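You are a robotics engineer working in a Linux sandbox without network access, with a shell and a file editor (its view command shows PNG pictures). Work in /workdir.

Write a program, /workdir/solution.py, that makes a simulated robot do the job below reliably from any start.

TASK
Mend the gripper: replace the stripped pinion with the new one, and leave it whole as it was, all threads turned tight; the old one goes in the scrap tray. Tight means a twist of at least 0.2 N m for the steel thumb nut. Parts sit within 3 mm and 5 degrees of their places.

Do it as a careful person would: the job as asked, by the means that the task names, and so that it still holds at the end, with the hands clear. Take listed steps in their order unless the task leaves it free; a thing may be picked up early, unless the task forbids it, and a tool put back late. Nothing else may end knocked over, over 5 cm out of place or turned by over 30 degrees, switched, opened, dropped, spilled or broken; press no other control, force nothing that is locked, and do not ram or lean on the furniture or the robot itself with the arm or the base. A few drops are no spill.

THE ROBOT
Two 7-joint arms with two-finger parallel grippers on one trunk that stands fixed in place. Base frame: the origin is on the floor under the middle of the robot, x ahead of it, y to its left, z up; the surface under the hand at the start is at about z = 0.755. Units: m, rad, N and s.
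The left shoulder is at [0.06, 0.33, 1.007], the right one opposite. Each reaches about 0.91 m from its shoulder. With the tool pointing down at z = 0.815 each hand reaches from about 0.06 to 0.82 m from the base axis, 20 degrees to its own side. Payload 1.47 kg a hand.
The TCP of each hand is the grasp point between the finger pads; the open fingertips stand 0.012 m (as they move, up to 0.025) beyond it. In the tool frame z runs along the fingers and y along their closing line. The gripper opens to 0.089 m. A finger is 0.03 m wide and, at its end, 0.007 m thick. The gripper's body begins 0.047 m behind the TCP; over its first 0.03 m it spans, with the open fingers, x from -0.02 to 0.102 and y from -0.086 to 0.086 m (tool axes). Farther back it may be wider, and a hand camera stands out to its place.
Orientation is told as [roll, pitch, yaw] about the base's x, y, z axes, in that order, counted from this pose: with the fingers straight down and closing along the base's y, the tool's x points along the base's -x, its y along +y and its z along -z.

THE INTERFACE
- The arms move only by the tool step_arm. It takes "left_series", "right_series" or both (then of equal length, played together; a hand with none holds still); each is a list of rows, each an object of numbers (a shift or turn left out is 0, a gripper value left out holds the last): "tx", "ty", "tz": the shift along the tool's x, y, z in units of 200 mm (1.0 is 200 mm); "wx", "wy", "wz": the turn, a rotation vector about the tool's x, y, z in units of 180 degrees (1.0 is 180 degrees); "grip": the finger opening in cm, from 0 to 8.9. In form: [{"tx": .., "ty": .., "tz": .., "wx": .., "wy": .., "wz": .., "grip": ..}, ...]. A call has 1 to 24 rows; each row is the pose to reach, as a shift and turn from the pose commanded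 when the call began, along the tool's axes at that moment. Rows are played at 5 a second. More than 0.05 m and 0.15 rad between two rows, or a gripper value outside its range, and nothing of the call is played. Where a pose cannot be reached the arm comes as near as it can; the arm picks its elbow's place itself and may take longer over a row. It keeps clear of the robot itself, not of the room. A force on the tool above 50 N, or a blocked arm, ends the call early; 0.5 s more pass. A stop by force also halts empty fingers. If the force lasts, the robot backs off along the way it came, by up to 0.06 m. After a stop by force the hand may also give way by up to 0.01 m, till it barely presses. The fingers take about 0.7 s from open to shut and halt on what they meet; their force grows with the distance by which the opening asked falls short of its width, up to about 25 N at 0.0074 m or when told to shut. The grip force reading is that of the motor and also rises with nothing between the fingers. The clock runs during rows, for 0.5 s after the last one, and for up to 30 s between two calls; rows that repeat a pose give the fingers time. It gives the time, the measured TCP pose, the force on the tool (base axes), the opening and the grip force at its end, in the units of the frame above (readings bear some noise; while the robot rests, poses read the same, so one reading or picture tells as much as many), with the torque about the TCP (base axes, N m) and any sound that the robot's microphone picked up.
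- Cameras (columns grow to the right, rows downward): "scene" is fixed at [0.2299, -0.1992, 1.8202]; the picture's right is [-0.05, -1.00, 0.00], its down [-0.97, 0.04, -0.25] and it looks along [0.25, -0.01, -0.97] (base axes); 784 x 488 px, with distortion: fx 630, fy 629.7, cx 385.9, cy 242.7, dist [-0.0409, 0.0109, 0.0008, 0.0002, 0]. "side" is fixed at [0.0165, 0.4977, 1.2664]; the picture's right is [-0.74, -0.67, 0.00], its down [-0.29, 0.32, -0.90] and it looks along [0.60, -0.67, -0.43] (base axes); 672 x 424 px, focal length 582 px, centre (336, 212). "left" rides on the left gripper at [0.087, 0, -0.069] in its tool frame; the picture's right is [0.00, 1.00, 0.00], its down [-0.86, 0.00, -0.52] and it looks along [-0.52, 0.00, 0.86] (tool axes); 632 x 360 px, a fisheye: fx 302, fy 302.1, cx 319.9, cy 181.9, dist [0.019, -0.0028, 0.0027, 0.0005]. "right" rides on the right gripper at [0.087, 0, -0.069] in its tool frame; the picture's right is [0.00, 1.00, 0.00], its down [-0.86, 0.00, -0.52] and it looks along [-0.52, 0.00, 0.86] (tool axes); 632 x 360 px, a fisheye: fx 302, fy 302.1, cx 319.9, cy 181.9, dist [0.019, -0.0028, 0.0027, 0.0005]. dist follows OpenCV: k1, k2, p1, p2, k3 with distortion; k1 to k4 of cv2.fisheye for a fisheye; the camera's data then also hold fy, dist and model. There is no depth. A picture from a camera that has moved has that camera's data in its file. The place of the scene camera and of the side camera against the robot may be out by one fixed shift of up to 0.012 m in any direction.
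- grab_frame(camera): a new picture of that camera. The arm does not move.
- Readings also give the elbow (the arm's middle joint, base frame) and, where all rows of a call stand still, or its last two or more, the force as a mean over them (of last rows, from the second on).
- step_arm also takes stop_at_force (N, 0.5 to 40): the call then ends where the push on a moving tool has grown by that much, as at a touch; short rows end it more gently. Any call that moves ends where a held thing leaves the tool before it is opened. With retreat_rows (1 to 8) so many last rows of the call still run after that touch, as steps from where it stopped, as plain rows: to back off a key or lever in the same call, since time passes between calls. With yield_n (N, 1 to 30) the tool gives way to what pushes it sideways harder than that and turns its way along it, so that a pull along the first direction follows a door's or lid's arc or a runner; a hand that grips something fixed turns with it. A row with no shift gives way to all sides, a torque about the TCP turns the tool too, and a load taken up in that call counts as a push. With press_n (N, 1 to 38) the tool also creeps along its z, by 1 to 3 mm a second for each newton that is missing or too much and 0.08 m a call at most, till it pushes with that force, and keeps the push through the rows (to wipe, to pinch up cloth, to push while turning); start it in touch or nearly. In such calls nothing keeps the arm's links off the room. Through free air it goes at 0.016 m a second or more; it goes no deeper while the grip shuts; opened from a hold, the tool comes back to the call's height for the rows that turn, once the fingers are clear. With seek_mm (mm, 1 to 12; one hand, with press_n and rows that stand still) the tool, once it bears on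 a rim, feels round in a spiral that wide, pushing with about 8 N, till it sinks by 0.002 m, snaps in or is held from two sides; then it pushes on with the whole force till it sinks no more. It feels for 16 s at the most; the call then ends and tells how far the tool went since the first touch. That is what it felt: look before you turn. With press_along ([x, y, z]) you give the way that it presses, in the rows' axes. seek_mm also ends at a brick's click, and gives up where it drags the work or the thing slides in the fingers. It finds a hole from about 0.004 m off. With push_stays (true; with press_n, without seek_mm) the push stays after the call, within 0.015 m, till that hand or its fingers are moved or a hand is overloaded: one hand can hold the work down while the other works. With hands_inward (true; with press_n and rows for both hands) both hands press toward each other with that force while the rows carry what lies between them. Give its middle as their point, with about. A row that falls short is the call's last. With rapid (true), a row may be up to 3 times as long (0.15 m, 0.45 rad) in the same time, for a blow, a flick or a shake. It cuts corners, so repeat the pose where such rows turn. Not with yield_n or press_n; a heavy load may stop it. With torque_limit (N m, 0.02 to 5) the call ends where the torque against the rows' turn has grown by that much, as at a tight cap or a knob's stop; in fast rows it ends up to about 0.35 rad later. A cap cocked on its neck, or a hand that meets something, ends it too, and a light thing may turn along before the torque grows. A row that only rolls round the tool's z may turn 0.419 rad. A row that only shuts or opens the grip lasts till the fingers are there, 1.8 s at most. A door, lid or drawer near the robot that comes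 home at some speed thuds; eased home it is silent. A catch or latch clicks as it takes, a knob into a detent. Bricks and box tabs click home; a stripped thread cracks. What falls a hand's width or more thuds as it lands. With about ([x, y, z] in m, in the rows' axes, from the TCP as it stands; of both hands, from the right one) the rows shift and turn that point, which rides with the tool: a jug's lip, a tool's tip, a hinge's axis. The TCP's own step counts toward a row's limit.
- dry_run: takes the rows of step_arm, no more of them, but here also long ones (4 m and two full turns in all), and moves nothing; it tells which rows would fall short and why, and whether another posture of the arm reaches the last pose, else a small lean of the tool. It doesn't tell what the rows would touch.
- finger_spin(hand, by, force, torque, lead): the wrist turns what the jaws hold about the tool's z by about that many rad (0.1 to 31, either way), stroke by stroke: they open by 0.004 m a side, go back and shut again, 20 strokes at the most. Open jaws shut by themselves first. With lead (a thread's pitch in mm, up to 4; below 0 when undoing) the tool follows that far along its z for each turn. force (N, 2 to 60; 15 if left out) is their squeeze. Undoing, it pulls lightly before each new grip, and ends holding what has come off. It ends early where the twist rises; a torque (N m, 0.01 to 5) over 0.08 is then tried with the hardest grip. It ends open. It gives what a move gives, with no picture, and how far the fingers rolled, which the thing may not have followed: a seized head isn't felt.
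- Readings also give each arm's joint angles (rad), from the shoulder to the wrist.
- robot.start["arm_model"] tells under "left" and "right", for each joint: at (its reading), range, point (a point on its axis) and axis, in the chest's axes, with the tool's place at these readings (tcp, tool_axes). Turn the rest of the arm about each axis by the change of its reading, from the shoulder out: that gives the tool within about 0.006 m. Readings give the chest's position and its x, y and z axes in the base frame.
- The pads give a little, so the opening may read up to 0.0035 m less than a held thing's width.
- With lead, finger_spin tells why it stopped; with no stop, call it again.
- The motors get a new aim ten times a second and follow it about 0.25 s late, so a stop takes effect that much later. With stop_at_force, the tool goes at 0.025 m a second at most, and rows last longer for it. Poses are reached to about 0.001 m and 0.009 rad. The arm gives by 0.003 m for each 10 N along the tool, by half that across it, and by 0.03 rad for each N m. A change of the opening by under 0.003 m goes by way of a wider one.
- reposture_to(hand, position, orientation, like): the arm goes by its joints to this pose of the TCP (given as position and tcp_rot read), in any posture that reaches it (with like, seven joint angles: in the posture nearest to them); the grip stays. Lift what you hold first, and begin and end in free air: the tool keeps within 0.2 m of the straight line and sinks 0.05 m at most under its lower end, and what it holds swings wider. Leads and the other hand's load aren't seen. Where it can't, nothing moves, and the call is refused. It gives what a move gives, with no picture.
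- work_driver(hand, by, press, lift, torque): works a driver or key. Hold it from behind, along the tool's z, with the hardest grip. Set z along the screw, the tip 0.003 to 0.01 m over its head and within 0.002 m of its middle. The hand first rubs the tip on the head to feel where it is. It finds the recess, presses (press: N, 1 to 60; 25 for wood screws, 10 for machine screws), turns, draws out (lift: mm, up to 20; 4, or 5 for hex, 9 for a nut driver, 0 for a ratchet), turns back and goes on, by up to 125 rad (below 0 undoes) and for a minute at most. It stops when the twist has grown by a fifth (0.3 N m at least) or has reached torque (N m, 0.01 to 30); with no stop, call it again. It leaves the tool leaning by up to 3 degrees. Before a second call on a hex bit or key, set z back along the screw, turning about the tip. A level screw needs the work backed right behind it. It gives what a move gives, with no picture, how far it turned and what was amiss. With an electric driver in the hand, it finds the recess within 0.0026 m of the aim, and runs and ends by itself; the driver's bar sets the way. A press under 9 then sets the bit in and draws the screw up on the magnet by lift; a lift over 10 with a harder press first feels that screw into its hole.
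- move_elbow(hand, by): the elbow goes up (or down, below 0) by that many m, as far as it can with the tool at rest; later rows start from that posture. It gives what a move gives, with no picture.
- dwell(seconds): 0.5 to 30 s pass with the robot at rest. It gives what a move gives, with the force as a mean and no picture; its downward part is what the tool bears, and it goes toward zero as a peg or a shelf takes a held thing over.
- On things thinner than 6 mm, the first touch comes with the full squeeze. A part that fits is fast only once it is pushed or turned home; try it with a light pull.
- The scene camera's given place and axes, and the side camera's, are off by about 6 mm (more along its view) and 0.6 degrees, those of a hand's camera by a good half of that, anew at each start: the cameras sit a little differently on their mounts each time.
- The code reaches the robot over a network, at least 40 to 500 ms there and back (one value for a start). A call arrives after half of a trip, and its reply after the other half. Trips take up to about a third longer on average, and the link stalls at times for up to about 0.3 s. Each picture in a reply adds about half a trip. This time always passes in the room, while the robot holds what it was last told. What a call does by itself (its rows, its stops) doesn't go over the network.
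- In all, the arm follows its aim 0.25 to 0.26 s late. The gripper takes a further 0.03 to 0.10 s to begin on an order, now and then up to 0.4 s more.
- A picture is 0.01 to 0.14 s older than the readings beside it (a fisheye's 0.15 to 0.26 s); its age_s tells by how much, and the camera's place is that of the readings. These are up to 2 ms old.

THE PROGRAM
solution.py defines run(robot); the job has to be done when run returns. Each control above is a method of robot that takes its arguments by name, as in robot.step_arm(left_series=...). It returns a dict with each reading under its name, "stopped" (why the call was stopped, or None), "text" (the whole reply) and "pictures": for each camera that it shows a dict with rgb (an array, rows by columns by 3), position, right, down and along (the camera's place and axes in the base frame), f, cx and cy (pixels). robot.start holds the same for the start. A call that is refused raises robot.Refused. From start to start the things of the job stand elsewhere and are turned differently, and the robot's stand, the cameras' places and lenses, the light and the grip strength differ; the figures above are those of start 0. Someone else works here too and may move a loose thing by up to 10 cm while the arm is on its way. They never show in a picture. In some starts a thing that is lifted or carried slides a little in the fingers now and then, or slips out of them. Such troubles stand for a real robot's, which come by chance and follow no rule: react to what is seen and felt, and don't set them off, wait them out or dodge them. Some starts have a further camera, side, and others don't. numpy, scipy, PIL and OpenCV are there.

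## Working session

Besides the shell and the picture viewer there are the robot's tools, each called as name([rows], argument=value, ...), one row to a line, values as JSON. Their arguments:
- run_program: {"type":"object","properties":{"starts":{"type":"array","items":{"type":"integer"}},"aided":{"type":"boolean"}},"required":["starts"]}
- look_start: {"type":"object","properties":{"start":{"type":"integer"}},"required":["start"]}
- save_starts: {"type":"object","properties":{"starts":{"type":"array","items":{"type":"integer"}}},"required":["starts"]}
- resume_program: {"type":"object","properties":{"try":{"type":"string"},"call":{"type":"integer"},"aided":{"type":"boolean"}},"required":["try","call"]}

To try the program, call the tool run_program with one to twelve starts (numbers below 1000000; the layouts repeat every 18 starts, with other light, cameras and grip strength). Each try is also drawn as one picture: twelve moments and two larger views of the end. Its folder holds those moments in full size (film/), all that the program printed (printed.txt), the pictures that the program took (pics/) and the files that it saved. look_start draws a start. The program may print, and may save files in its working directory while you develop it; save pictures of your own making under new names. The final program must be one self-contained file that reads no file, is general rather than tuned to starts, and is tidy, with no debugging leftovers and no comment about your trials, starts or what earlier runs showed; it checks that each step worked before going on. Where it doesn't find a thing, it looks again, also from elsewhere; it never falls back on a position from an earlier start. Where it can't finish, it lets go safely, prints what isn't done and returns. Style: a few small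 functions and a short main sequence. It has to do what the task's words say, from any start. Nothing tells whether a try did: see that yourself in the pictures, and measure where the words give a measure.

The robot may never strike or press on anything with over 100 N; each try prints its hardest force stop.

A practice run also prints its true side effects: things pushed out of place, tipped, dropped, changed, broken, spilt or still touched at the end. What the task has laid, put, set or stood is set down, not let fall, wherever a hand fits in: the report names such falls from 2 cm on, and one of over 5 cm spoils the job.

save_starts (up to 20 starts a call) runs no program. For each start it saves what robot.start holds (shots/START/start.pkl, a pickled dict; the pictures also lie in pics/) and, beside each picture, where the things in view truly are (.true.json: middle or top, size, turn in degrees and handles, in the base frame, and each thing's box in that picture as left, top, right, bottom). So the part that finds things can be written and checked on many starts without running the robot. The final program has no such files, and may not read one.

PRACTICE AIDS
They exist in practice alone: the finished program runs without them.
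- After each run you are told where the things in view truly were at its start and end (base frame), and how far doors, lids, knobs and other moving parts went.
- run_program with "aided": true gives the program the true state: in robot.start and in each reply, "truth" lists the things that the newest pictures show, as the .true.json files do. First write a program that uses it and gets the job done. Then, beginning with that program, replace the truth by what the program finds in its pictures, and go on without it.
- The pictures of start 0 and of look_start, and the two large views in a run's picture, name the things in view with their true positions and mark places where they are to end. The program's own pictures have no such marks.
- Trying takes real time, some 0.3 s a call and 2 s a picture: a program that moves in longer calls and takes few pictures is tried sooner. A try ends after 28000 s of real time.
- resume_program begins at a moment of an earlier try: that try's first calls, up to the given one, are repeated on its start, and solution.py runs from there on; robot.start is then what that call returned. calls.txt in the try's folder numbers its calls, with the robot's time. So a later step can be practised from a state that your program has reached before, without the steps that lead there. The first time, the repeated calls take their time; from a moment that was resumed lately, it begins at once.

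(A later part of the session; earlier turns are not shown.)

```bash
cd /workdir; wc -l dev/prog.py; ls; ls dev
```

```text
935 dev/prog.py
__pycache__
dev
pics
runs
shots
solution.py
start0
view
base.py
c1.py
c2.py
cal.pkl
calls.py
cam.py
data.py
e1.py
e2.py
e3.py
e4.py
e5.py
e6.py
e7.py
e8.py
ev1.py
ev10.py
ev11.py
ev12.py
ev2.py
ev3.py
ev4.py
ev5.py
ev6.py
ev7.py
ev8.py
ev9.py
events.py
grips.py
hand.py
job0.py
m.py
maps.py
mont.py
prog.py
show.py
sol_025.py
sol_027.py
spy.py
t1.py
t2.py
t3.py
t4.py
t5.py
t6.py
tb.sh
tr.py
v.py
v_old.py
```

```bash
cd /workdir; sed -n 1,470p dev/prog.py
```

```text
"""Mends the gripper on the bench: takes it apart, scraps the stripped pinion, and builds it up with the new one.

Lengths are in metres, angles in radians. A part's place is the middle of its underside.
A hand's heading is the direction from its fingers to its camera.
"""
from collections import namedtuple
from dataclasses import dataclass
from functools import cached_property

import cv2
import numpy as np
from scipy import ndimage, optimize
from scipy.spatial import KDTree
from scipy.spatial.transform import Rotation

UP = np.array([0.0, 0.0, 1.0])
LEFT = np.pi / 2


class Trouble(Exception):
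    """A step that did not work."""


def wrap(angle, period=2 * np.pi):
    return (angle + period / 2) % period - period / 2


def apart(first, second):
    """The distance between places, seen from above."""
    return np.linalg.norm(first[..., :2] - second[..., :2], axis=-1)


def grid(middle, cells, step):
    x, y = np.mgrid[-cells:cells + 1, -cells:cells + 1] * step
    return middle + np.dstack([x, y, 0 * x])


# The parts

Edge = namedtuple("Edge", "level points normals dark_inside")


def circle(level, radius, middle=0.0, dark_inside=False):
    normals = np.exp(2j * np.pi * np.arange(48) / 48)
    return Edge(level, middle + radius * normals, normals, dark_inside)


def polygon(level, corners, dark_inside=False):
    sides, count = np.roll(corners, -1) - corners, 2 + 64 // len(corners)
    points = corners[:, None] + np.outer(sides, np.arange(0.5, count) / count)
    return Edge(level, points.ravel(), np.repeat(-1j * sides / np.abs(sides), count), dark_inside)


def rectangle(level, length, width, dark_inside=False):
    return polygon(level, (length * np.array([1, -1, -1, 1]) + 1j * width * np.array([1, 1, -1, -1])) / 2, dark_inside)


def teeth(level, count, root, tip):
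    return polygon(level, np.outer(np.exp(2j * np.pi * np.arange(count) / count), [np.conj(root), tip, root]).ravel())


@dataclass(eq=False)
class Kind:
    size: tuple      # length, width and height
    grip: float      # width between the fingers
    hold: float      # height of the TCP over the underside
    seat: float      # height over the table when it is fitted
    entry: float     # height over the table of the tip of its shaft or stud
    symmetry: float  # the turn after which it looks the same; 0 if it is round
    clear: float     # the score of a clear sighting
    edges: list      # what is seen from above; the first two also show between the fingers


STUD, PITCH, THREAD = 0.052, 0.001, 0.006
NUT = Kind((0.026, 0.026, 0.014), 0.0258, 0.028, 0.107, 0.120, 0, 0.75,
           [circle(0.014, 0.0033, dark_inside=True), circle(0.014, 0.0129)])
BRIDGE = Kind((0.132, 0.028, 0.009), 0.0278, 0.0268, 0.098, 0.120, np.pi, 0.5,
              [circle(0.009, 0.0046), rectangle(0.009, 0.132, 0.028),
               circle(0.009, 0.0036, STUD), circle(0.009, 0.0036, -STUD)])
SLEEVE = Kind((0.0165, 0.0165, 0.013), 0.0165, 0.0272, 0.084, 0.107, 0, 0.75,
              [circle(0.013, 0.0044, dark_inside=True), circle(0.013, 0.00835)])
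PINION = Kind((0.036, 0.036, 0.024), 0.0195, 0.038, 0.060, 0.107, np.pi / 2, 0.55,
              [rectangle(0.024, 0.0086, 0.0086, dark_inside=True), circle(0.024, 0.0088),
               teeth(0.010, 16, 0.0135 + 0.0022j, 0.018)])
TRAY, TRAY_FLOOR = (0.13, 0.11, 0.028), 0.004
# The gripper's housing, studs, jaws, flange and base plate: how far behind the shaft, and the size.
BODY = [(0, (0.136, 0.094, 0.072)), (0, (0.124, 0.028, 0.122)), (-0.079, (0.084, 0.077, 0.075)),
        (0.056, (0.074, 0.031, 0.078)), (0.017, (0.174, 0.128, 0.008))]


@dataclass(eq=False)
class Part:
    name: str
    kind: Kind
    home: np.ndarray
    place: np.ndarray
    yaw: float
    where: str = "seat"         # "seat", "table" or "hand"
    offset: np.ndarray = None   # its place in the tool's axes while it is held
    turn: float = 0.0           # its yaw against the hand's heading while it is held


# Seeing

Sighting = namedtuple("Sighting", "place yaw score")


def best(sightings):
    return max(sightings, key=lambda seen: seen.score)


class View:
    """A picture and its camera; `mount` corrects the camera's given place and axes."""

    def __init__(self, picture, mount=(0.0,) * 6):
        given = np.column_stack([picture[axis] for axis in ("right", "down", "along")])
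        self.picture = picture
        self.position = picture["position"] + given @ mount[:3]
        self.axes = given @ Rotation.from_rotvec(mount[3:]).as_matrix()

    def project(self, points):
        lens = self.picture
        x, y, z = np.moveaxis((points - self.position) @ self.axes, -1, 0)
        k = lens.get("dist", np.zeros(5))
        if lens.get("model") == "fisheye":
            angle = np.arctan2(np.hypot(x, y), z)
            spot = (x + 1j * y) / (np.hypot(x, y) + 1e-12) * angle * np.polyval([*k[3::-1], 1], angle ** 2)
        else:
            spot = (x + 1j * y) / np.maximum(z, 1e-3)
            spot = spot * np.polyval([k[1], k[0], 1], np.abs(spot) ** 2)
        return np.stack([lens["cx"] + lens["f"] * spot.real, lens["cy"] + lens.get("fy", lens["f"]) * spot.imag], -1)

    @cached_property
    def colours(self):
        """The picture in log colours, with the usual grey at 0."""
        colours = np.log(self.picture["rgb"].astype(np.float32) + 12)
        return colours - np.median(colours[colours.mean(-1) >= colours.mean()], axis=0)

    def plan(self, middle, cells, step):
        """The level plane through `middle` as seen from above: rows along x, columns along y."""
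        spots = self.project(grid(middle, cells, step)).astype(np.float32)
        return cv2.remap(self.colours, spots, None, cv2.INTER_CUBIC, borderValue=(-2, -2, -2))


def blue(plan):
    return np.clip((plan[..., 2] - plan[..., 0] - 0.1) / 0.2, 0, 1)


def orange(plan):
    return np.clip((plan[..., 0] - plan[..., 2] - 0.8) / 0.3, 0, 1)


def correlate(image, kernel):
    return cv2.filter2D(image.astype(np.float32), -1, kernel.astype(np.float32), borderType=cv2.BORDER_CONSTANT)


def outside(offsets, yaw, size):
    """How far offsets from the middle of a rectangle lie outside it."""
    turned = offsets @ [1, 1j, 0] * np.exp(-1j * yaw)
    return np.maximum(np.abs(turned.real) - size[0] / 2, np.abs(turned.imag) - size[1] / 2)


def find_patch(view, colour, size, near, reach, step=0.003):
    """The rectangle that is best filled with a colour, with none of it in a band around."""
    cells, top = int((reach + size[0]) / step), near + size[2] * UP
    filled, places = colour(view.plan(top, cells, step)), grid(near, cells, step)

    def at_yaw(yaw):
        distance = outside(grid(0, int(0.9 * size[0] / step), step), yaw, size)
        inner, band = distance < 0, (distance > 0.004) & (distance < 0.016)
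        scores = correlate(filled, inner / inner.sum() - band / band.sum()) * (apart(places, near) < reach)
        return Sighting(places[scores > scores.max() - 0.003].mean(0), yaw, scores.max())

    return best(map(at_yaw, np.radians(np.arange(0, 180, 5))))


def slope_field(plan, step):
    """Slopes of the red light as complex numbers, scaled so that faint and strong edges count alike."""
    along_x, along_y = np.gradient(ndimage.gaussian_filter(plan[..., 0], 0.0004 / step), 1000 * step)
    slope = along_x + 1j * along_y
    return slope / np.sqrt(ndimage.gaussian_filter(np.abs(slope) ** 2, 0.001 / step) + 0.03 ** 2)


def agreement(field, edge, yaw, step):
    """For each cell, how well the slopes around it follow an edge."""
    points, normals = np.exp(1j * yaw) * edge.points / step, np.exp(1j * yaw) * edge.normals
    if not edge.dark_inside:
        field, normals = field ** 2, normals ** 2
    half = int(np.abs(points).max()) + 2
    cells = np.arange(-half, half + 1)[:, None]
    kernel = np.maximum(1 - np.abs(cells - points.real), 0) * normals @ np.maximum(1 - np.abs(cells - points.imag), 0).T
    return (correlate(field.real, kernel.real) + correlate(field.imag, kernel.imag)) / len(points)


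def find_edges(view, edges, near, reach, yaws=(0.0,), allowed=None):
    """Where, within reach and at about one of the yaws, the picture best shows these edges."""
    step = 0.0005 if reach < 0.03 else 0.001
    cells = int((reach + max(np.abs(edge.points).max() for edge in edges)) / step) + 6
    fields = {level: slope_field(view.plan(near + level * UP, cells, step), step) for level in {e.level for e in edges}}
    places = grid(near, cells, step)
    possible = (apart(places, near) <= reach) & (allowed(places) if allowed else True)
    scores = np.array([sum(agreement(fields[edge.level], edge, yaw, step) for edge in edges) for yaw in yaws])
    index, row, column = np.unravel_index(np.where(possible, scores, -9).argmax(), scores.shape)
    units = np.array([1, 1, 0.03 if len(yaws) > 1 else 0])

    def misfit(change):
        x, y, yaw = [row, column, yaws[index]] + units * change
        total = 0
        for edge in edges:
            points, normals = x + 1j * y + np.exp(1j * yaw) * edge.points / step, np.exp(1j * yaw) * edge.normals
            across = ndimage.map_coordinates(fields[edge.level], [points.real, points.imag], order=1) / normals
            total -= (across if edge.dark_inside else across ** 2).real.mean()
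        return total / len(edges)

    options = {"initial_simplex": np.eye(4, 3, -1), "xatol": 0.03}
    fit = optimize.minimize(misfit, np.zeros(3), method="Nelder-Mead", options=options)
    return Sighting(places[row, column] + step * fit.x * [1, 1, 0], yaws[index] + units[2] * fit.x[2], -fit.fun)


def find_height(view, edges, foot, heights, yaws):
    """Find edges that are known to lie straight above or below `foot`."""
    seen = best(find_edges(view, edges, foot + height * UP, 0.002, yaws) for height in heights)
    ray = seen.place + edges[0].level * UP - view.position
    return seen._replace(place=seen.place + ray * ((foot - seen.place)[:2] @ ray[:2]) / (ray[:2] @ ray[:2]))


MAP_CELLS, MAP_STEP = 110, 0.004


def grow(mask, by):
    return ndimage.distance_transform_edt(~mask) * MAP_STEP <= by


def bare_table(view, middle):
    """The cells of the map that show wide, plain and grey ground coming close to its middle."""
    plan = view.plan(middle, MAP_CELLS, MAP_STEP)
    slope = np.linalg.norm([ndimage.gaussian_gradient_magnitude(plan[..., k], 0.8) for k in range(3)], axis=0)
    marked = (slope > 0.043) | (plan.mean(-1) < -1) | (np.ptp(plan, axis=-1) > 0.4)
    areas, _ = ndimage.label(~grow(marked, 0.018))
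    close = np.unique(areas[apart(grid(middle, MAP_CELLS, MAP_STEP), middle) < 0.19])
    return grow(np.isin(areas, [k for k in close if k and np.sum(areas == k) * MAP_STEP ** 2 > 0.005]), 0.022)


# Moving

WRIST_RANGE, REACH = np.radians(158), 0.672


def tool_axes(heading):
    """The axes of a tool that points down."""
    return Rotation.from_euler("ZX", [heading, np.pi]).as_matrix()


class Hand:
    """One arm, with its fingers pointing down."""

    def __init__(self, robot, side):
        self.robot, self.side, self.sign = robot, side, 1 if side == "left" else -1
        self.shoulder = np.add(robot.start["arm_model"][side]["point"][0], robot.start["chest position"])
        self.mount = np.zeros(6)
        self.adopt(robot.start)

    def read(self, name):
        return np.array(self.reading[f"{self.side}_{name}"], float)

    @property
    def position(self):
        return self.read("position")

    @property
    def axes(self):
        return Rotation.from_euler("xyz", self.read("tcp_rot")).as_matrix() @ tool_axes(np.pi)

    def azimuth(self, place):
        return np.arctan2(place[1] - self.shoulder[1], place[0] - self.shoulder[0])

    def within_reach(self, place, reach=REACH):
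        """The nearest place that is neither too far from the shoulder nor too close to it."""
        distance = apart(place, self.shoulder)
        return place + (place - self.shoulder) * [1, 1, 0] * (np.clip(distance, 0.26, reach) / distance - 1)

    def view(self):
        return View(self.robot.grab_frame(camera=self.side)["pictures"][self.side], self.mount)

    def adopt(self, reading):
        """Take the measured pose as the one that the next rows count from."""
        self.reading = reading
        self.aim, self.aim_axes = self.position, self.axes
        rough = self.azimuth(self.aim) + self.sign * self.read("joint angles")[6]
        self.heading = rough + wrap(np.arctan2(self.aim_axes[0, 1], -self.aim_axes[1, 1]) - rough)

    def step(self, rows, **options):
        self.reading = self.robot.step_arm(**{f"{self.side}_series": rows}, **options)
        return self.reading["stopped"] or ""

    def play(self, poses, grip=None, **options):
        """Go through poses (x, y, z, heading); tells whether nothing stopped the hand."""
        for first in range(0, len(poses), 22):
            rows = []
            for pose in poses[first:first + 22]:
                shift = self.aim_axes.T @ (pose[:3] - self.aim) / 0.2
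                turn = Rotation.from_matrix(self.aim_axes.T @ tool_axes(pose[3])).as_rotvec() / np.pi
                rows.append(dict(zip(("tx", "ty", "tz", "wx", "wy", "wz"), [*shift.tolist(), *turn.tolist()])))
            if grip is not None:
                rows[0]["grip"] = 100 * grip
            stopped = self.step(rows, **options)
            if "row's line" in stopped:
                self.aim = self.aim + (self.position - self.aim) * UP
            elif stopped or "press_n" in options:
                self.adopt(self.reading)
            else:
                self.aim, self.heading, self.aim_axes = pose[:3], pose[3], tool_axes(pose[3])
            if stopped:
                return False
        return True

    def line(self, place, heading=None, stride=0.04, via=()):
        poses = [np.r_[self.aim, self.heading]]
        for end in (*via, np.r_[place, self.heading if heading is None else heading]):
            change = end - poses[-1]
            count = 1 + int(max(np.linalg.norm(change[:3]) / stride, abs(change[3]) / 0.13))
            poses.extend(np.linspace(poses[-1], end, count + 1)[1:])
        return [*poses[1:], end]

    def move(self, place, heading=None, grip=None, via=()):
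        if not self.play(self.line(place, heading, via=via), grip):
            raise Trouble(f"the {self.side} hand was {self.reading['stopped']}")
        if np.linalg.norm(self.position - place) > 0.015:
            self.adopt(self.reading)
            raise Trouble(f"the {self.side} hand fell short")

    def settle(self, place, heading=None):
        """Move, and take out the play of the joints."""
        self.move(place, heading)
        for _ in range(6):
            error = place - self.position
            if np.linalg.norm(error * [1, 1, 0.6]) < 0.0007:
                break
            self.move(self.aim + 0.7 * error)

    def feel(self, height, force, stride=0.004):
        """Go straight up or down to a height; tells whether something stopped the hand on the way."""
        return not self.play(self.line(self.aim + (height - self.position[2]) * UP, stride=stride), stop_at_force=force)

    def grip(self, opening):
        self.step([{"grip": 100 * opening}])

    def roll(self, angle, grip, pitch=0.0, stride=0.39, **options):
        """Set the grip, then turn the heading, following a thread; tells whether nothing stopped the hand."""
        rise, shares = pitch * angle / (2 * np.pi), np.linspace(0, 1, 2 + int(abs(angle) / stride))[1:]
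        rows = [{"wz": float(-angle * share / np.pi), "tz": float(-rise * share / 0.2)} for share in shares]
        if self.step([{"grip": 100 * grip}, *rows], **options):
            self.adopt(self.reading)
            return False
        self.aim, self.heading = self.aim + rise * UP, self.heading + angle
        self.aim_axes = self.aim_axes @ Rotation.from_euler("z", -angle).as_matrix()
        return True

    def swing(self, place, heading):
        """Go by the joints, through free air, to a posture with the elbow up."""
        azimuth = self.azimuth(place)
        like = np.array([-self.sign * azimuth, 0.3, 0, 1.6, 0, 1.3, self.sign * (heading - azimuth)])
        self.adopt(self.robot.reposture_to(hand=self.side, position=place.tolist(), like=like.tolist(),
                                           orientation=[0, 0, float(wrap(heading - np.pi))]))

    def park(self):
        self.swing(self.shoulder + [0.24, self.sign * 0.22, 0.143], self.sign * 1.5)


# The work place

TRAVEL, OVERVIEW = 0.178, 0.285  # heights of the TCP over the table
GAP = 0.013                      # by how much the open fingers are wider than a part


def block(place, yaw, size):
    """Points that fill a box."""
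    along, across, up = np.meshgrid(*(np.linspace(0, side, 2 + int(side / 0.004)) for side in size))
    level = (along - size[0] / 2 + 1j * (across - size[1] / 2)).ravel() * np.exp(1j * yaw)
    return place + np.column_stack([level.real, level.imag, up.ravel()])


def hand_points(opening):
    """Points on the fingers, and under the palm and the camera, in the tool's axes."""
    fingers = [(x, side * (opening / 2 + y), z) for x in (-0.015, 0, 0.015) for side in (-1, 1)
               for y, z in ((0, 0.0246), (0.008, 0.0246), (0.014, 0), (0.028, -0.02))]
    palm, camera = block(-0.047 * UP, 0, (0.07, 0.14, 0)), block(np.array([0.07, 0, -0.047]), 0, (0.07, 0.05, 0))
    return np.vstack([fingers, palm, camera])


class Bench:
    """The hands, and what is known of the things on the table."""

    def __init__(self, robot):
        self.robot = robot
        self.hands = [Hand(robot, "left"), Hand(robot, "right")]  # the one nearer to the gripper comes first
        self.hand = None                                          # the one that is over the table
        self.origin = np.array([0.45, 0.0, 0.755])                # the point of the table under the shaft
        self.yaw = LEFT                                           # the way of the bridge
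        self.tray = self.bare = self.headroom = None
        self.parts = []

    def at(self, behind, left, up=0.0):
        level = (left - 1j * behind) * np.exp(1j * self.yaw)
        return self.origin + [level.real, level.imag, up]

    def over(self, place, up):
        return np.r_[place[:2], self.origin[2] + up]

    def in_tray(self, places):
        return outside(places - self.tray.place, self.tray.yaw, TRAY) < -0.003

    def obstacles(self, but=None):
        """The points of the gripper, the tray's walls and the loose parts."""
        tray = block(self.tray.place, self.tray.yaw, TRAY)
        body = [block(self.at(behind, 0), self.yaw, size) for behind, size in BODY]
        loose = [block(p.place, p.yaw, p.kind.size) for p in self.parts if p.where == "table" and p is not but]
        return KDTree(np.vstack([tray[~self.in_tray(tray)], *body, *loose]))

    def touches(self, part):
        return self.obstacles(but=part).query(block(part.place, part.yaw, part.kind.size))[0].min() < 0.003

    def from_tall(self, places):
        """How far places are from the ground that tall things stand on; below 0 on it."""
        cells = np.moveaxis((places - self.origin)[..., :2], -1, 0) / MAP_STEP + MAP_CELLS
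        return ndimage.map_coordinates(self.headroom, cells, order=1, mode="nearest")

    def lowest(self, points, poses):
        """For each pose (x, y, z, heading), the least height at which points that ride with the tool pass over all."""
        def cells(places):
            index = np.rint((places - self.origin)[:, :2] / MAP_STEP).astype(int)
            return tuple(np.clip(index + MAP_CELLS, 0, 2 * MAP_CELLS).T)

        obstacles, tops = self.obstacles().data, np.full(self.bare.shape, self.origin[2] + TRAY[2])
        np.maximum.at(tops, cells(obstacles), obstacles[:, 2])
        tops = ndimage.maximum_filter(tops, 7) + 0.008
        return np.array([(tops[cells(pose[:3] + points @ tool_axes(pose[3]).T)] + points[:, 2]).max() for pose in poses])

    def clearance(self, obstacles, part, place, heading):
        """The room that the open hand has around a part."""
        points = place + part.kind.hold * UP + hand_points(part.kind.grip + GAP) @ tool_axes(heading).T
        return min(obstacles.query(points)[0].min(), self.from_tall(points).min() + 0.02)

    def best_heading(self, part):
        """The heading that gives the hand the most room at a loose part."""
        turns = np.arange(-24, 25)
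        headings = part.yaw + np.pi * turns if part.kind is BRIDGE else np.radians(15) * turns
        headings = headings[np.abs(headings - self.hand.azimuth(part.place)) < WRIST_RANGE]
        obstacles = self.obstacles(but=part)
        return max(headings, key=lambda heading: min(self.clearance(obstacles, part, part.place, heading), 0.016)
                   - 0.002 * abs(heading - LEFT))

    def free_spot(self, part, hands):
        """A bare spot near the gripper, away from other things and the table's front, in easy reach of the hands."""
        spots, obstacles = grid(self.origin, MAP_CELLS, MAP_STEP), self.obstacles(but=part)
        room = ndimage.distance_transform_edt(self.bare) * MAP_STEP
        room = np.minimum(room, obstacles.query(spots, distance_upper_bound=0.07)[0])
        length, width = part.kind.size[:2]
        room = ndimage.minimum_filter1d(room, 1 + int((length - width) / MAP_STEP), axis=1) - width / 2
        cost = 2 * apart(spots, part.home) - 12 * np.minimum(room, 0.03)
        cost += 4 * np.maximum(self.origin[0] - 0.12 - spots[..., 0], 0)
        for hand in hands:
            cost += 3 * np.maximum(np.abs(apart(spots, hand.shoulder) - 0.46) - 0.13, 0)
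        for spot in spots[room > 0.02][np.argsort(cost[room > 0.02])][::3]:
            if all(apart(spot, hand.within_reach(spot)) < 0.001 for hand in hands) and \
                    self.clearance(obstacles, part, spot, LEFT) > 0.02:
                return spot
        raise Trouble(f"there is no free spot for the {part.name}")
```

```bash
cd /workdir; sed -n 470,960p dev/prog.py
```

```text
def rise(bench):
    if bench.hand.aim[2] < bench.origin[2] + TRAVEL - 0.002:
        bench.hand.move(bench.over(bench.hand.aim, TRAVEL))


def travel(bench, place, heading, grip=None, height=TRAVEL):
    """Go up, then across to above a place, or as near to it as the arm and the wrist allow."""
    hand = bench.hand
    goal = hand.within_reach(bench.over(place, height), REACH if height <= TRAVEL else 0.64)
    rise(bench)
    hand.move(goal, min(heading, hand.azimuth(goal) + WRIST_RANGE), grip)


def use(bench, hand):
    """Park the hand that is over the table, and bring another one there."""
    if hand is not bench.hand:
        if bench.hand:
            travel(bench, bench.at(-0.14, 0), LEFT, height=OVERVIEW)
            bench.hand.park()
        bench.hand = hand
        hand.swing(hand.within_reach(bench.at(-0.14, 0, OVERVIEW), 0.64), LEFT)


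# Getting to know the work place

BRIDGE_MIDDLE = (0.085, *BRIDGE.size[1:])  # what shows of it between the nuts
# Where to look from: how far behind the shaft, how far to its left, the height and the heading in degrees.
OVERVIEWS = [(-0.12, -0.2, OVERVIEW, 90), (-0.14, 0, OVERVIEW, 100), (-0.04, 0.26, OVERVIEW, 90),
             (-0.06, 0.12, 0.25, 180), (0, 0, 0.245, 20)]
CLOSE_VIEWS = [(-0.02, 0, TRAVEL, 20), (0, -0.01, TRAVEL, 75), (0, 0, TRAVEL, 180)]


def views_from(bench, lookouts):
    for behind, left, height, heading in lookouts:
        travel(bench, bench.at(behind, left), np.radians(heading), height=height)
        yield bench.hand.view()


def first_views(bench):
    """The pictures of the start, then new ones with the arms out of the way."""
    pictures = bench.robot.start["pictures"]
    yield from (View(pictures[camera]) for camera in ("scene", "left", "right") if camera in pictures)
    for hand in bench.hands:
        hand.park()
    bench.hand = None
    yield from (View(bench.robot.grab_frame(camera=camera)["pictures"][camera]) for camera in pictures)


def find_gripper(bench):
    """Bring the nearer hand to the blue bridge, and make sure of it by the two nuts."""
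    middle = bench.origin + BRIDGE.seat * UP
    for view in first_views(bench):
        seen = find_patch(view, blue, BRIDGE_MIDDLE, middle, 0.45)
        if seen.score < 0.6:
            continue
        bench.origin, bench.yaw = bench.over(seen.place, 0), LEFT
        bench.hands.sort(key=lambda hand: apart(hand.shoulder, seen.place))
        if not bench.hand:
            bench.hands[1].park()
        use(bench, bench.hands[0])
        view, = views_from(bench, OVERVIEWS[1:2])
        seen = find_patch(view, blue, BRIDGE_MIDDLE, seen.place, 0.06)
        bench.origin, bench.yaw = bench.over(seen.place, 0), seen.yaw
        left, right = (find_edges(view, NUT.edges, bench.at(0, side, NUT.seat), 0.02) for side in (STUD, -STUD))
        if min(left.score, right.score) > 0.5 and abs(apart(left.place, right.place) - 2 * STUD) < 0.008:
            bench.origin = bench.over((left.place + right.place) / 2, 0)
            bench.yaw = np.arctan2(*(left.place - right.place)[1::-1])
            return
    raise Trouble("the gripper is not to be seen")


def measure_table(bench):
    """Feel the height of the bridge with shut fingers."""
    hand, touching = bench.hand, BRIDGE.seat + BRIDGE.size[2] + 0.0244
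    travel(bench, bench.at(0, 0.02), bench.yaw, grip=0)
    hand.grip(0)
    if not hand.feel(bench.origin[2] + touching - 0.02, force=2, stride=0.002):
        raise Trouble("the bridge is not where it was seen")
    bench.origin[2] = hand.position[2] - touching
    rise(bench)


def calibrate(bench, pictures):
    """Fit the camera's mount and the gripper's pose to the nuts in pictures taken from all sides."""
    def adopt(values):
        bench.hand.mount, bench.origin[:2], bench.yaw = values[:6], values[6:8], values[8]

    def residuals(values):
        adopt(values)
        errors = [View(picture, values[:6]).project(bench.at(0, side, NUT.seat) + top) - spot for picture, side, spot in marks]
        return np.r_[2 * np.ravel(errors), values[:3] / 0.003, values[3:6] / 0.006]

    top = NUT.size[2] * UP
    for reach in (0.016, 0.008, 0.004):
        marks = []
        for picture in pictures:
            view = View(picture, bench.hand.mount)
            for side in (STUD, -STUD):
                seen = find_edges(view, NUT.edges, bench.at(0, side, NUT.seat), reach)
                if seen.score > NUT.clear:
                    marks.append((picture, side, view.project(seen.place + top)))
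        start = np.r_[bench.hand.mount, bench.origin[:2], bench.yaw]
        adopt(optimize.least_squares(residuals, start, loss="soft_l1", x_scale=0.003).x)
    if len(marks) < 6:
        raise Trouble("the nuts are not seen well enough to measure the gripper")


def find_tray(bench, views, near, reach, least):
    seen = best(find_patch(view, orange, TRAY, near, reach, 0.004) for view in views)
    if seen.score > least:
        bench.tray = seen
    return seen.score > least


def map_table(bench, views):
    """Map the bare table; any wide thing on it that is not known counts as tall."""
    bench.bare = np.any([bare_table(view, bench.origin) for view in views], axis=0)
    spots = grid(bench.origin, MAP_CELLS, MAP_STEP)
    known = bench.in_tray(spots) | np.isfinite(bench.obstacles().query(spots, distance_upper_bound=0.01)[0])
    behind_the_front = np.maximum.accumulate(bench.bare, axis=0)
    tall = grow(~grow(bench.bare | known | ~behind_the_front, 0.045), 0.045)
    bench.headroom = (ndimage.distance_transform_edt(~tall) - ndimage.distance_transform_edt(tall)) * MAP_STEP


def survey(bench):
    """Find the gripper, the tray, the free table and the new pinion."""
    find_gripper(bench)
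    pictures = [view.picture for view in views_from(bench, OVERVIEWS + CLOSE_VIEWS)]
    calibrate(bench, pictures)
    measure_table(bench)
    calibrate(bench, pictures)
    views = [View(picture, bench.hand.mount) for picture in pictures]
    if not find_tray(bench, views, bench.origin, 0.4, 0.6) and \
            not find_tray(bench, views_from(bench, OVERVIEWS), bench.origin, 0.4, 0.4):
        raise Trouble("the scrap tray is not to be seen")
    map_table(bench, views)
    for name, kind, side in (("left nut", NUT, STUD), ("right nut", NUT, -STUD), ("bridge", BRIDGE, 0),
                             ("sleeve", SLEEVE, 0), ("stripped pinion", PINION, 0), ("new pinion", PINION, 0)):
        bench.parts.append(Part(name, kind, bench.at(0, side, kind.seat), bench.at(0, side), bench.yaw))
    bench.parts[-1].where = "table"
    if not search(bench, bench.parts[-1], views) and not search(bench, bench.parts[-1], views_from(bench, OVERVIEWS)):
        raise Trouble("the new pinion is not to be seen")


# Finding a part

def likely_yaws(part):
    if part.kind is PINION:
        return np.radians(np.arange(0, 90, 7.5))
    return part.yaw + np.radians(np.arange(-6, 7, 2)) if part.kind is BRIDGE else [0.0]


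def look(bench, part, view, near, reach):
    """Look for a loose part, where nothing else is known to be."""
    obstacles, kind = bench.obstacles(but=part), part.kind
    yaws = likely_yaws(part)
    if kind is BRIDGE:
        patch = find_patch(view, blue, kind.size, near, reach)
        if patch.score < 0.4:
            return patch._replace(score=0)
        near, reach, yaws = patch.place, 0.012, yaws + wrap(patch.yaw - part.yaw, np.pi)

    def allowed(places):
        taken = np.isfinite(obstacles.query(bench.origin * UP + places * [1, 1, 0] + 0.013 * UP, distance_upper_bound=0.004)[0])
        return ~taken & (bench.from_tall(places) > -0.01)

    return find_edges(view, kind.edges, near, reach, yaws, allowed)


def accept(bench, part, seen):
    """Take a sighting of a loose part for true if it is clear."""
    if seen.score > part.kind.clear:
        part.place, part.yaw = bench.over(seen.place, TRAY_FLOOR * bench.in_tray(seen.place)), seen.yaw
    return seen.score > part.kind.clear


def search(bench, part, views):
    return accept(bench, part, best(look(bench, part, view, bench.origin, 0.4) for view in views))


def find_loose(bench, part):
    """Bring the hand over a loose part, which may have moved since it was last seen."""
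    for _ in range(4):
        expected = part.place
        travel(bench, expected, bench.best_heading(part), part.kind.grip + GAP)
        if not accept(bench, part, look(bench, part, bench.hand.view(), expected, 0.14)) and \
                not search(bench, part, views_from(bench, OVERVIEWS)):
            break
        if apart(part.place, expected) < 0.01:
            return
    raise Trouble(f"the {part.name} is not to be seen")


def find_seated(bench, part):
    """Look for a part on its shaft or stud; tells whether it is there."""
    kind = part.kind
    travel(bench, part.home, bench.yaw, kind.grip + GAP)
    view, part.yaw = bench.hand.view(), bench.yaw
    if kind is BRIDGE and find_patch(view, blue, kind.size, part.home, 0.02).score < 0.4:
        return False
    seen = find_height(view, kind.edges, part.home, np.arange(0, kind.entry - kind.seat + 0.002, 0.003), likely_yaws(part))
    if seen.score > kind.clear:
        height = seen.place[2] - part.home[2]
        part.place, part.yaw = part.home + height * (height > 0.004) * UP, seen.yaw
    return seen.score > kind.clear


# Handling a part

def holds(hand, part):
    return abs(hand.read("gripper_width") - part.kind.grip) < 0.0022 and hand.read("gripper_force") > 1


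def check_held(hand, part):
    if not holds(hand, part):
        raise Trouble(f"the {part.name} is not in the fingers")


def reach_for(bench, part, heading):
    """Put the open fingers round a part."""
    hand, goal = bench.hand, part.place + part.kind.hold * UP
    hand.settle(goal + (part.kind.size[2] + 0.003) * UP, heading)
    if hand.feel(goal[2], force=5):
        raise Trouble(f"the fingers met something at the {part.name}")
    hand.settle(goal)


def close_on(hand, part):
    """Grip a part firmly to set it straight, then only as hard as it takes to carry it."""
    hand.grip(0)
    hand.grip(max(hand.read("gripper_width") - 0.0013, 0))
    check_held(hand, part)
    part.offset, part.turn = hand.axes.T @ (part.place - hand.position), part.yaw - hand.heading


def lift(bench, part):
    """Draw a seated part up to the tip of its shaft or stud."""
    if part.where == "seat" and bench.hand.feel(bench.origin[2] + part.kind.entry + part.kind.hold - 0.002, force=9):
        raise Trouble(f"the {part.name} did not come up with the hand")
    check_held(bench.hand, part)
    part.where = "hand"


def carry(bench, part, place, heading, down_to=None):
    """Raise the held part, turn it and take it straight to above a place, low over the things on the way."""
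    hand = bench.hand
    points = np.vstack([hand_points(part.kind.grip), block(part.offset, -part.turn, (*part.kind.size[:2], 0))])
    start, turned, end = np.r_[hand.aim, hand.heading], np.r_[hand.aim, heading], np.r_[place, heading]
    way = np.linspace(turned, end, 4 + 3 * int(apart(turned, end) / 0.033))
    way[:, 2] = ndimage.maximum_filter1d(bench.lowest(points, way), 7)
    way[:, 2] = np.minimum(np.maximum.accumulate(way[:, 2]), np.maximum.accumulate(way[::-1, 2])[::-1])
    start[2] = way[0, 2] = max(way[0, 2], bench.lowest(points, np.linspace(start, turned, 12)).max())
    hand.move(np.r_[place[:2], down_to or way[-1, 2]], heading, via=[start, *way[::3]])
    check_held(hand, part)


def hand_over(bench, part):
    """Let the other hand bring a part within reach of both."""
    spot = bench.free_spot(part, bench.hands)
    if apart(part.place, bench.hands[1].within_reach(part.place)) > 0.001:
        raise Trouble(f"the {part.name} is out of reach")
    use(bench, bench.hands[1])
    heading = bench.best_heading(part)
    travel(bench, part.place, heading, part.kind.grip + GAP)
    reach_for(bench, part, heading)
    close_on(bench.hand, part)
    lift(bench, part)
    set_down(bench, part, spot)
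    use(bench, bench.hands[0])


def approach_loose(bench, part):
    """Find a loose part and look at it closely; gives the heading to take it with."""
    find_loose(bench, part)
    if apart(part.place, bench.hand.within_reach(part.place)) > 0.001:
        hand_over(bench, part)
        find_loose(bench, part)
    heading = bench.best_heading(part)
    travel(bench, part.place, heading)
    bench.hand.move(part.place + (part.kind.hold + 0.045) * UP)
    if not accept(bench, part, look(bench, part, bench.hand.view(), part.place, 0.01)):
        raise Trouble(f"the {part.name} is no longer there")
    return heading


def take(bench, part):
    """Take a part from its seat, or else from wherever it lies, and see how it sits in the fingers."""
    use(bench, bench.hands[0])
    hand = bench.hand
    if part.where == "seat" and not find_seated(bench, part):
        part.where, part.place = "table", bench.over(part.place, 0)
    reach_for(bench, part, bench.yaw if part.where == "seat" else approach_loose(bench, part))
    if part.where == "seat" and part.kind is NUT:
        unscrew(bench, part)
    close_on(hand, part)
    seen = find_edges(hand.view(), part.kind.edges[:2], part.place, 0.005, [part.yaw])
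    if seen.score > 0.5:
        part.offset = hand.axes.T @ (seen.place - hand.position)
    leaning = part.where == "table" and bench.touches(part)
    lift(bench, part)
    if leaning:
        raise Trouble(f"the {part.name} lay against something and has to be set down flat")


def set_down(bench, part, spot):
    hand, level = bench.hand, spot[2] + part.kind.hold
    carry(bench, part, spot, LEFT, down_to=level + 0.015)
    touched = hand.feel(level - 0.008, force=3, stride=0.003)
    check_held(hand, part)
    bench.bare &= apart(grid(bench.origin, MAP_CELLS, MAP_STEP), spot) > 0.01
    if not touched or hand.position[2] > level + 0.008:
        raise Trouble(f"the {part.name} did not come to stand")
    hand.grip(part.kind.grip + GAP)
    part.where, part.place, part.yaw = "table", spot, LEFT
    rise(bench)


def lay_aside(bench, part):
    set_down(bench, part, bench.free_spot(part, [bench.hand]))


def scrap(bench, part):
    hand = bench.hand
    for _ in range(3):
        expected = bench.tray.place
        carry(bench, part, hand.within_reach(expected), LEFT)
        if not find_tray(bench, [hand.view()], expected, 0.14, 0.15) and \
                not find_tray(bench, views_from(bench, OVERVIEWS), bench.origin, 0.4, 0.4):
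            raise Trouble("the scrap tray is not to be seen")
        if apart(bench.tray.place, expected) < 0.01:
            break
    spot = hand.within_reach(bench.tray.place)
    if apart(spot, bench.tray.place) > 0.035:
        raise Trouble("the scrap tray is out of reach")
    set_down(bench, part, spot + TRAY_FLOOR * UP)
    view = hand.view()
    if not (find_tray(bench, [view], spot, 0.14, 0.15) and accept(bench, part, look(bench, part, view, part.place, 0.02))
            and bench.in_tray(part.place)):
        raise Trouble(f"the {part.name} is not seen in the tray")


def turn_nut(bench, nut, angle, **options):
    """Turn a nut stroke by stroke, undoing above 0, and end open; gives how far it went until the twist stopped it."""
    hand, turned = bench.hand, 0.0
    low, high = np.radians(18), min(np.radians(198), hand.azimuth(nut.home) + WRIST_RANGE)
    start, end = (low, high) if angle > 0 else (high, low)
    while turned < abs(angle):
        before = hand.heading
        stopped = not hand.roll(end - before, 0, PITCH, **options)
        turned += abs(hand.heading - before)
        check_held(hand, nut)
        hand.roll(start - hand.heading, NUT.grip + 0.008)
        if stopped:
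            return turned
    return np.inf


def unscrew(bench, nut):
    free = nut.home + THREAD * UP
    turn_nut(bench, nut, 2 * np.pi * (min(THREAD, max(free[2] - nut.place[2], 0) + PITCH) / PITCH + 0.3))
    nut.place = free
    bench.hand.settle(free + NUT.hold * UP, bench.yaw)


def screw_tight(bench, nut):
    """Run a nut down, then turn it slowly past the twist that counts as tight."""
    hand = bench.hand
    hand.grip(NUT.grip + 0.008)
    hand.settle(nut.home + (THREAD + NUT.hold) * UP)
    turns = turn_nut(bench, nut, -2 * np.pi * (THREAD / PITCH + 3), torque_limit=0.15) / (2 * np.pi)
    if not THREAD / PITCH - 1.5 < turns < np.inf:
        raise Trouble(f"the {nut.name} does not run down its thread")
    for _ in range(3):
        hand.settle(nut.home + NUT.hold * UP)
        hand.grip(0)
        tight = not hand.roll(-0.9, 0, stride=0.04, torque_limit=0.24)
        check_held(hand, nut)
        if tight:
            hand.roll(-0.4, 0, stride=0.04)
            return
        hand.roll(0.9, NUT.grip + 0.008)
    print(f"The {nut.name} is down, but the fingers slip on it before it is surely tight.")


def press_home(hand, part, level):
    """Lower a part onto its shaft or stud, feeling for the hole and wiggling it where it sticks."""
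    kind = part.kind
    hand.feel(level - 0.004, force=6)
    for _ in range(4):
        short = hand.position[2] - level
        if short < 0.002 or not holds(hand, part):
            break
        if short > kind.entry - kind.seat - (THREAD if kind is NUT else 0) - 0.006:
            hand.play([np.r_[hand.aim, hand.heading]] * 2, press_n=10, seek_mm=5)
        else:
            sway = np.radians(8 if kind is PINION else 2.5) * np.sin(np.linspace(0, 2 * np.pi, 21)[1:])
            hand.play([np.r_[hand.aim, hand.heading + turn] for turn in sway], press_n=8)
    check_held(hand, part)
    if hand.position[2] > level + 0.002:
        raise Trouble(f"the {part.name} does not go home")


def fit(bench, part):
    hand, kind = bench.hand, part.kind
    heading = bench.yaw - wrap(part.turn, kind.symmetry) if kind.symmetry else bench.yaw
    if heading > hand.azimuth(part.home) + WRIST_RANGE - 0.15:
        heading -= kind.symmetry
    carry(bench, part, part.home, heading)
    seen = find_height(hand.view(), kind.edges[:2], hand.position + hand.axes @ part.offset,
                       (0, -0.003, -0.006), [hand.heading + part.turn])
    if seen.score < 0.6:
        raise Trouble(f"the {part.name} sits askew in the fingers")
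    offset = hand.axes.T @ (seen.place - hand.position)
    hand.settle(bench.over(part.home, kind.entry + 0.004) - tool_axes(hand.heading) @ offset)
    hand.grip(0)
    press_home(hand, part, part.home[2] + offset[2] + (THREAD if kind is NUT else 0))
    part.where = "seat"
    if kind is NUT:
        screw_tight(bench, part)
    hand.grip(kind.grip + GAP - 0.003)
    if not find_seated(bench, part) or part.place[2] > part.home[2]:
        raise Trouble(f"the {part.name} is not seen on its seat")


def let_go(bench, part):
    """Free the hand after a trouble: lay aside what it still carries, or note where that was lost."""
    hand = bench.hand
    hand.adopt(bench.robot.dwell(seconds=1))
    if part.where == "hand":
        if holds(hand, part):
            return lay_aside(bench, part)
        part.where, part.place = "seat", bench.over(hand.position, 0)
    hand.grip(part.kind.grip + GAP)
    rise(bench)


def transfer(bench, part, put):
    """Take a part and put it somewhere, starting afresh after a trouble."""
    for attempt in range(7):
        try:
            if attempt:
                let_go(bench, part)
            take(bench, part)
            return put(bench, part)
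        except (Trouble, bench.robot.Refused) as trouble:
            print(f"Starting afresh, as {trouble}.")
    let_go(bench, part)
    raise Trouble(f"the {part.name} could not be moved")


def run(robot):
    bench, steps = Bench(robot), None
    try:
        survey(bench)
        left, right, bridge, sleeve, old, new = bench.parts
        steps = [(part, lay_aside) for part in (left, right, bridge, sleeve)] + [(old, scrap)]
        steps += [(part, fit) for part in (new, sleeve, bridge, right, left)]
        while steps:
            transfer(bench, *steps[0])
            steps.pop(0)
        travel(bench, bench.at(-0.1, 0), LEFT, height=OVERVIEW)
        print("All steps are done.")
    except (Trouble, robot.Refused) as trouble:
        undone = "everything" if steps is None else ", ".join(f"{put.__name__} the {part.name}" for part, put in steps)
        print(f"Stopped, as {trouble}. Not done: {undone or 'drawing the hand back'}.")
```

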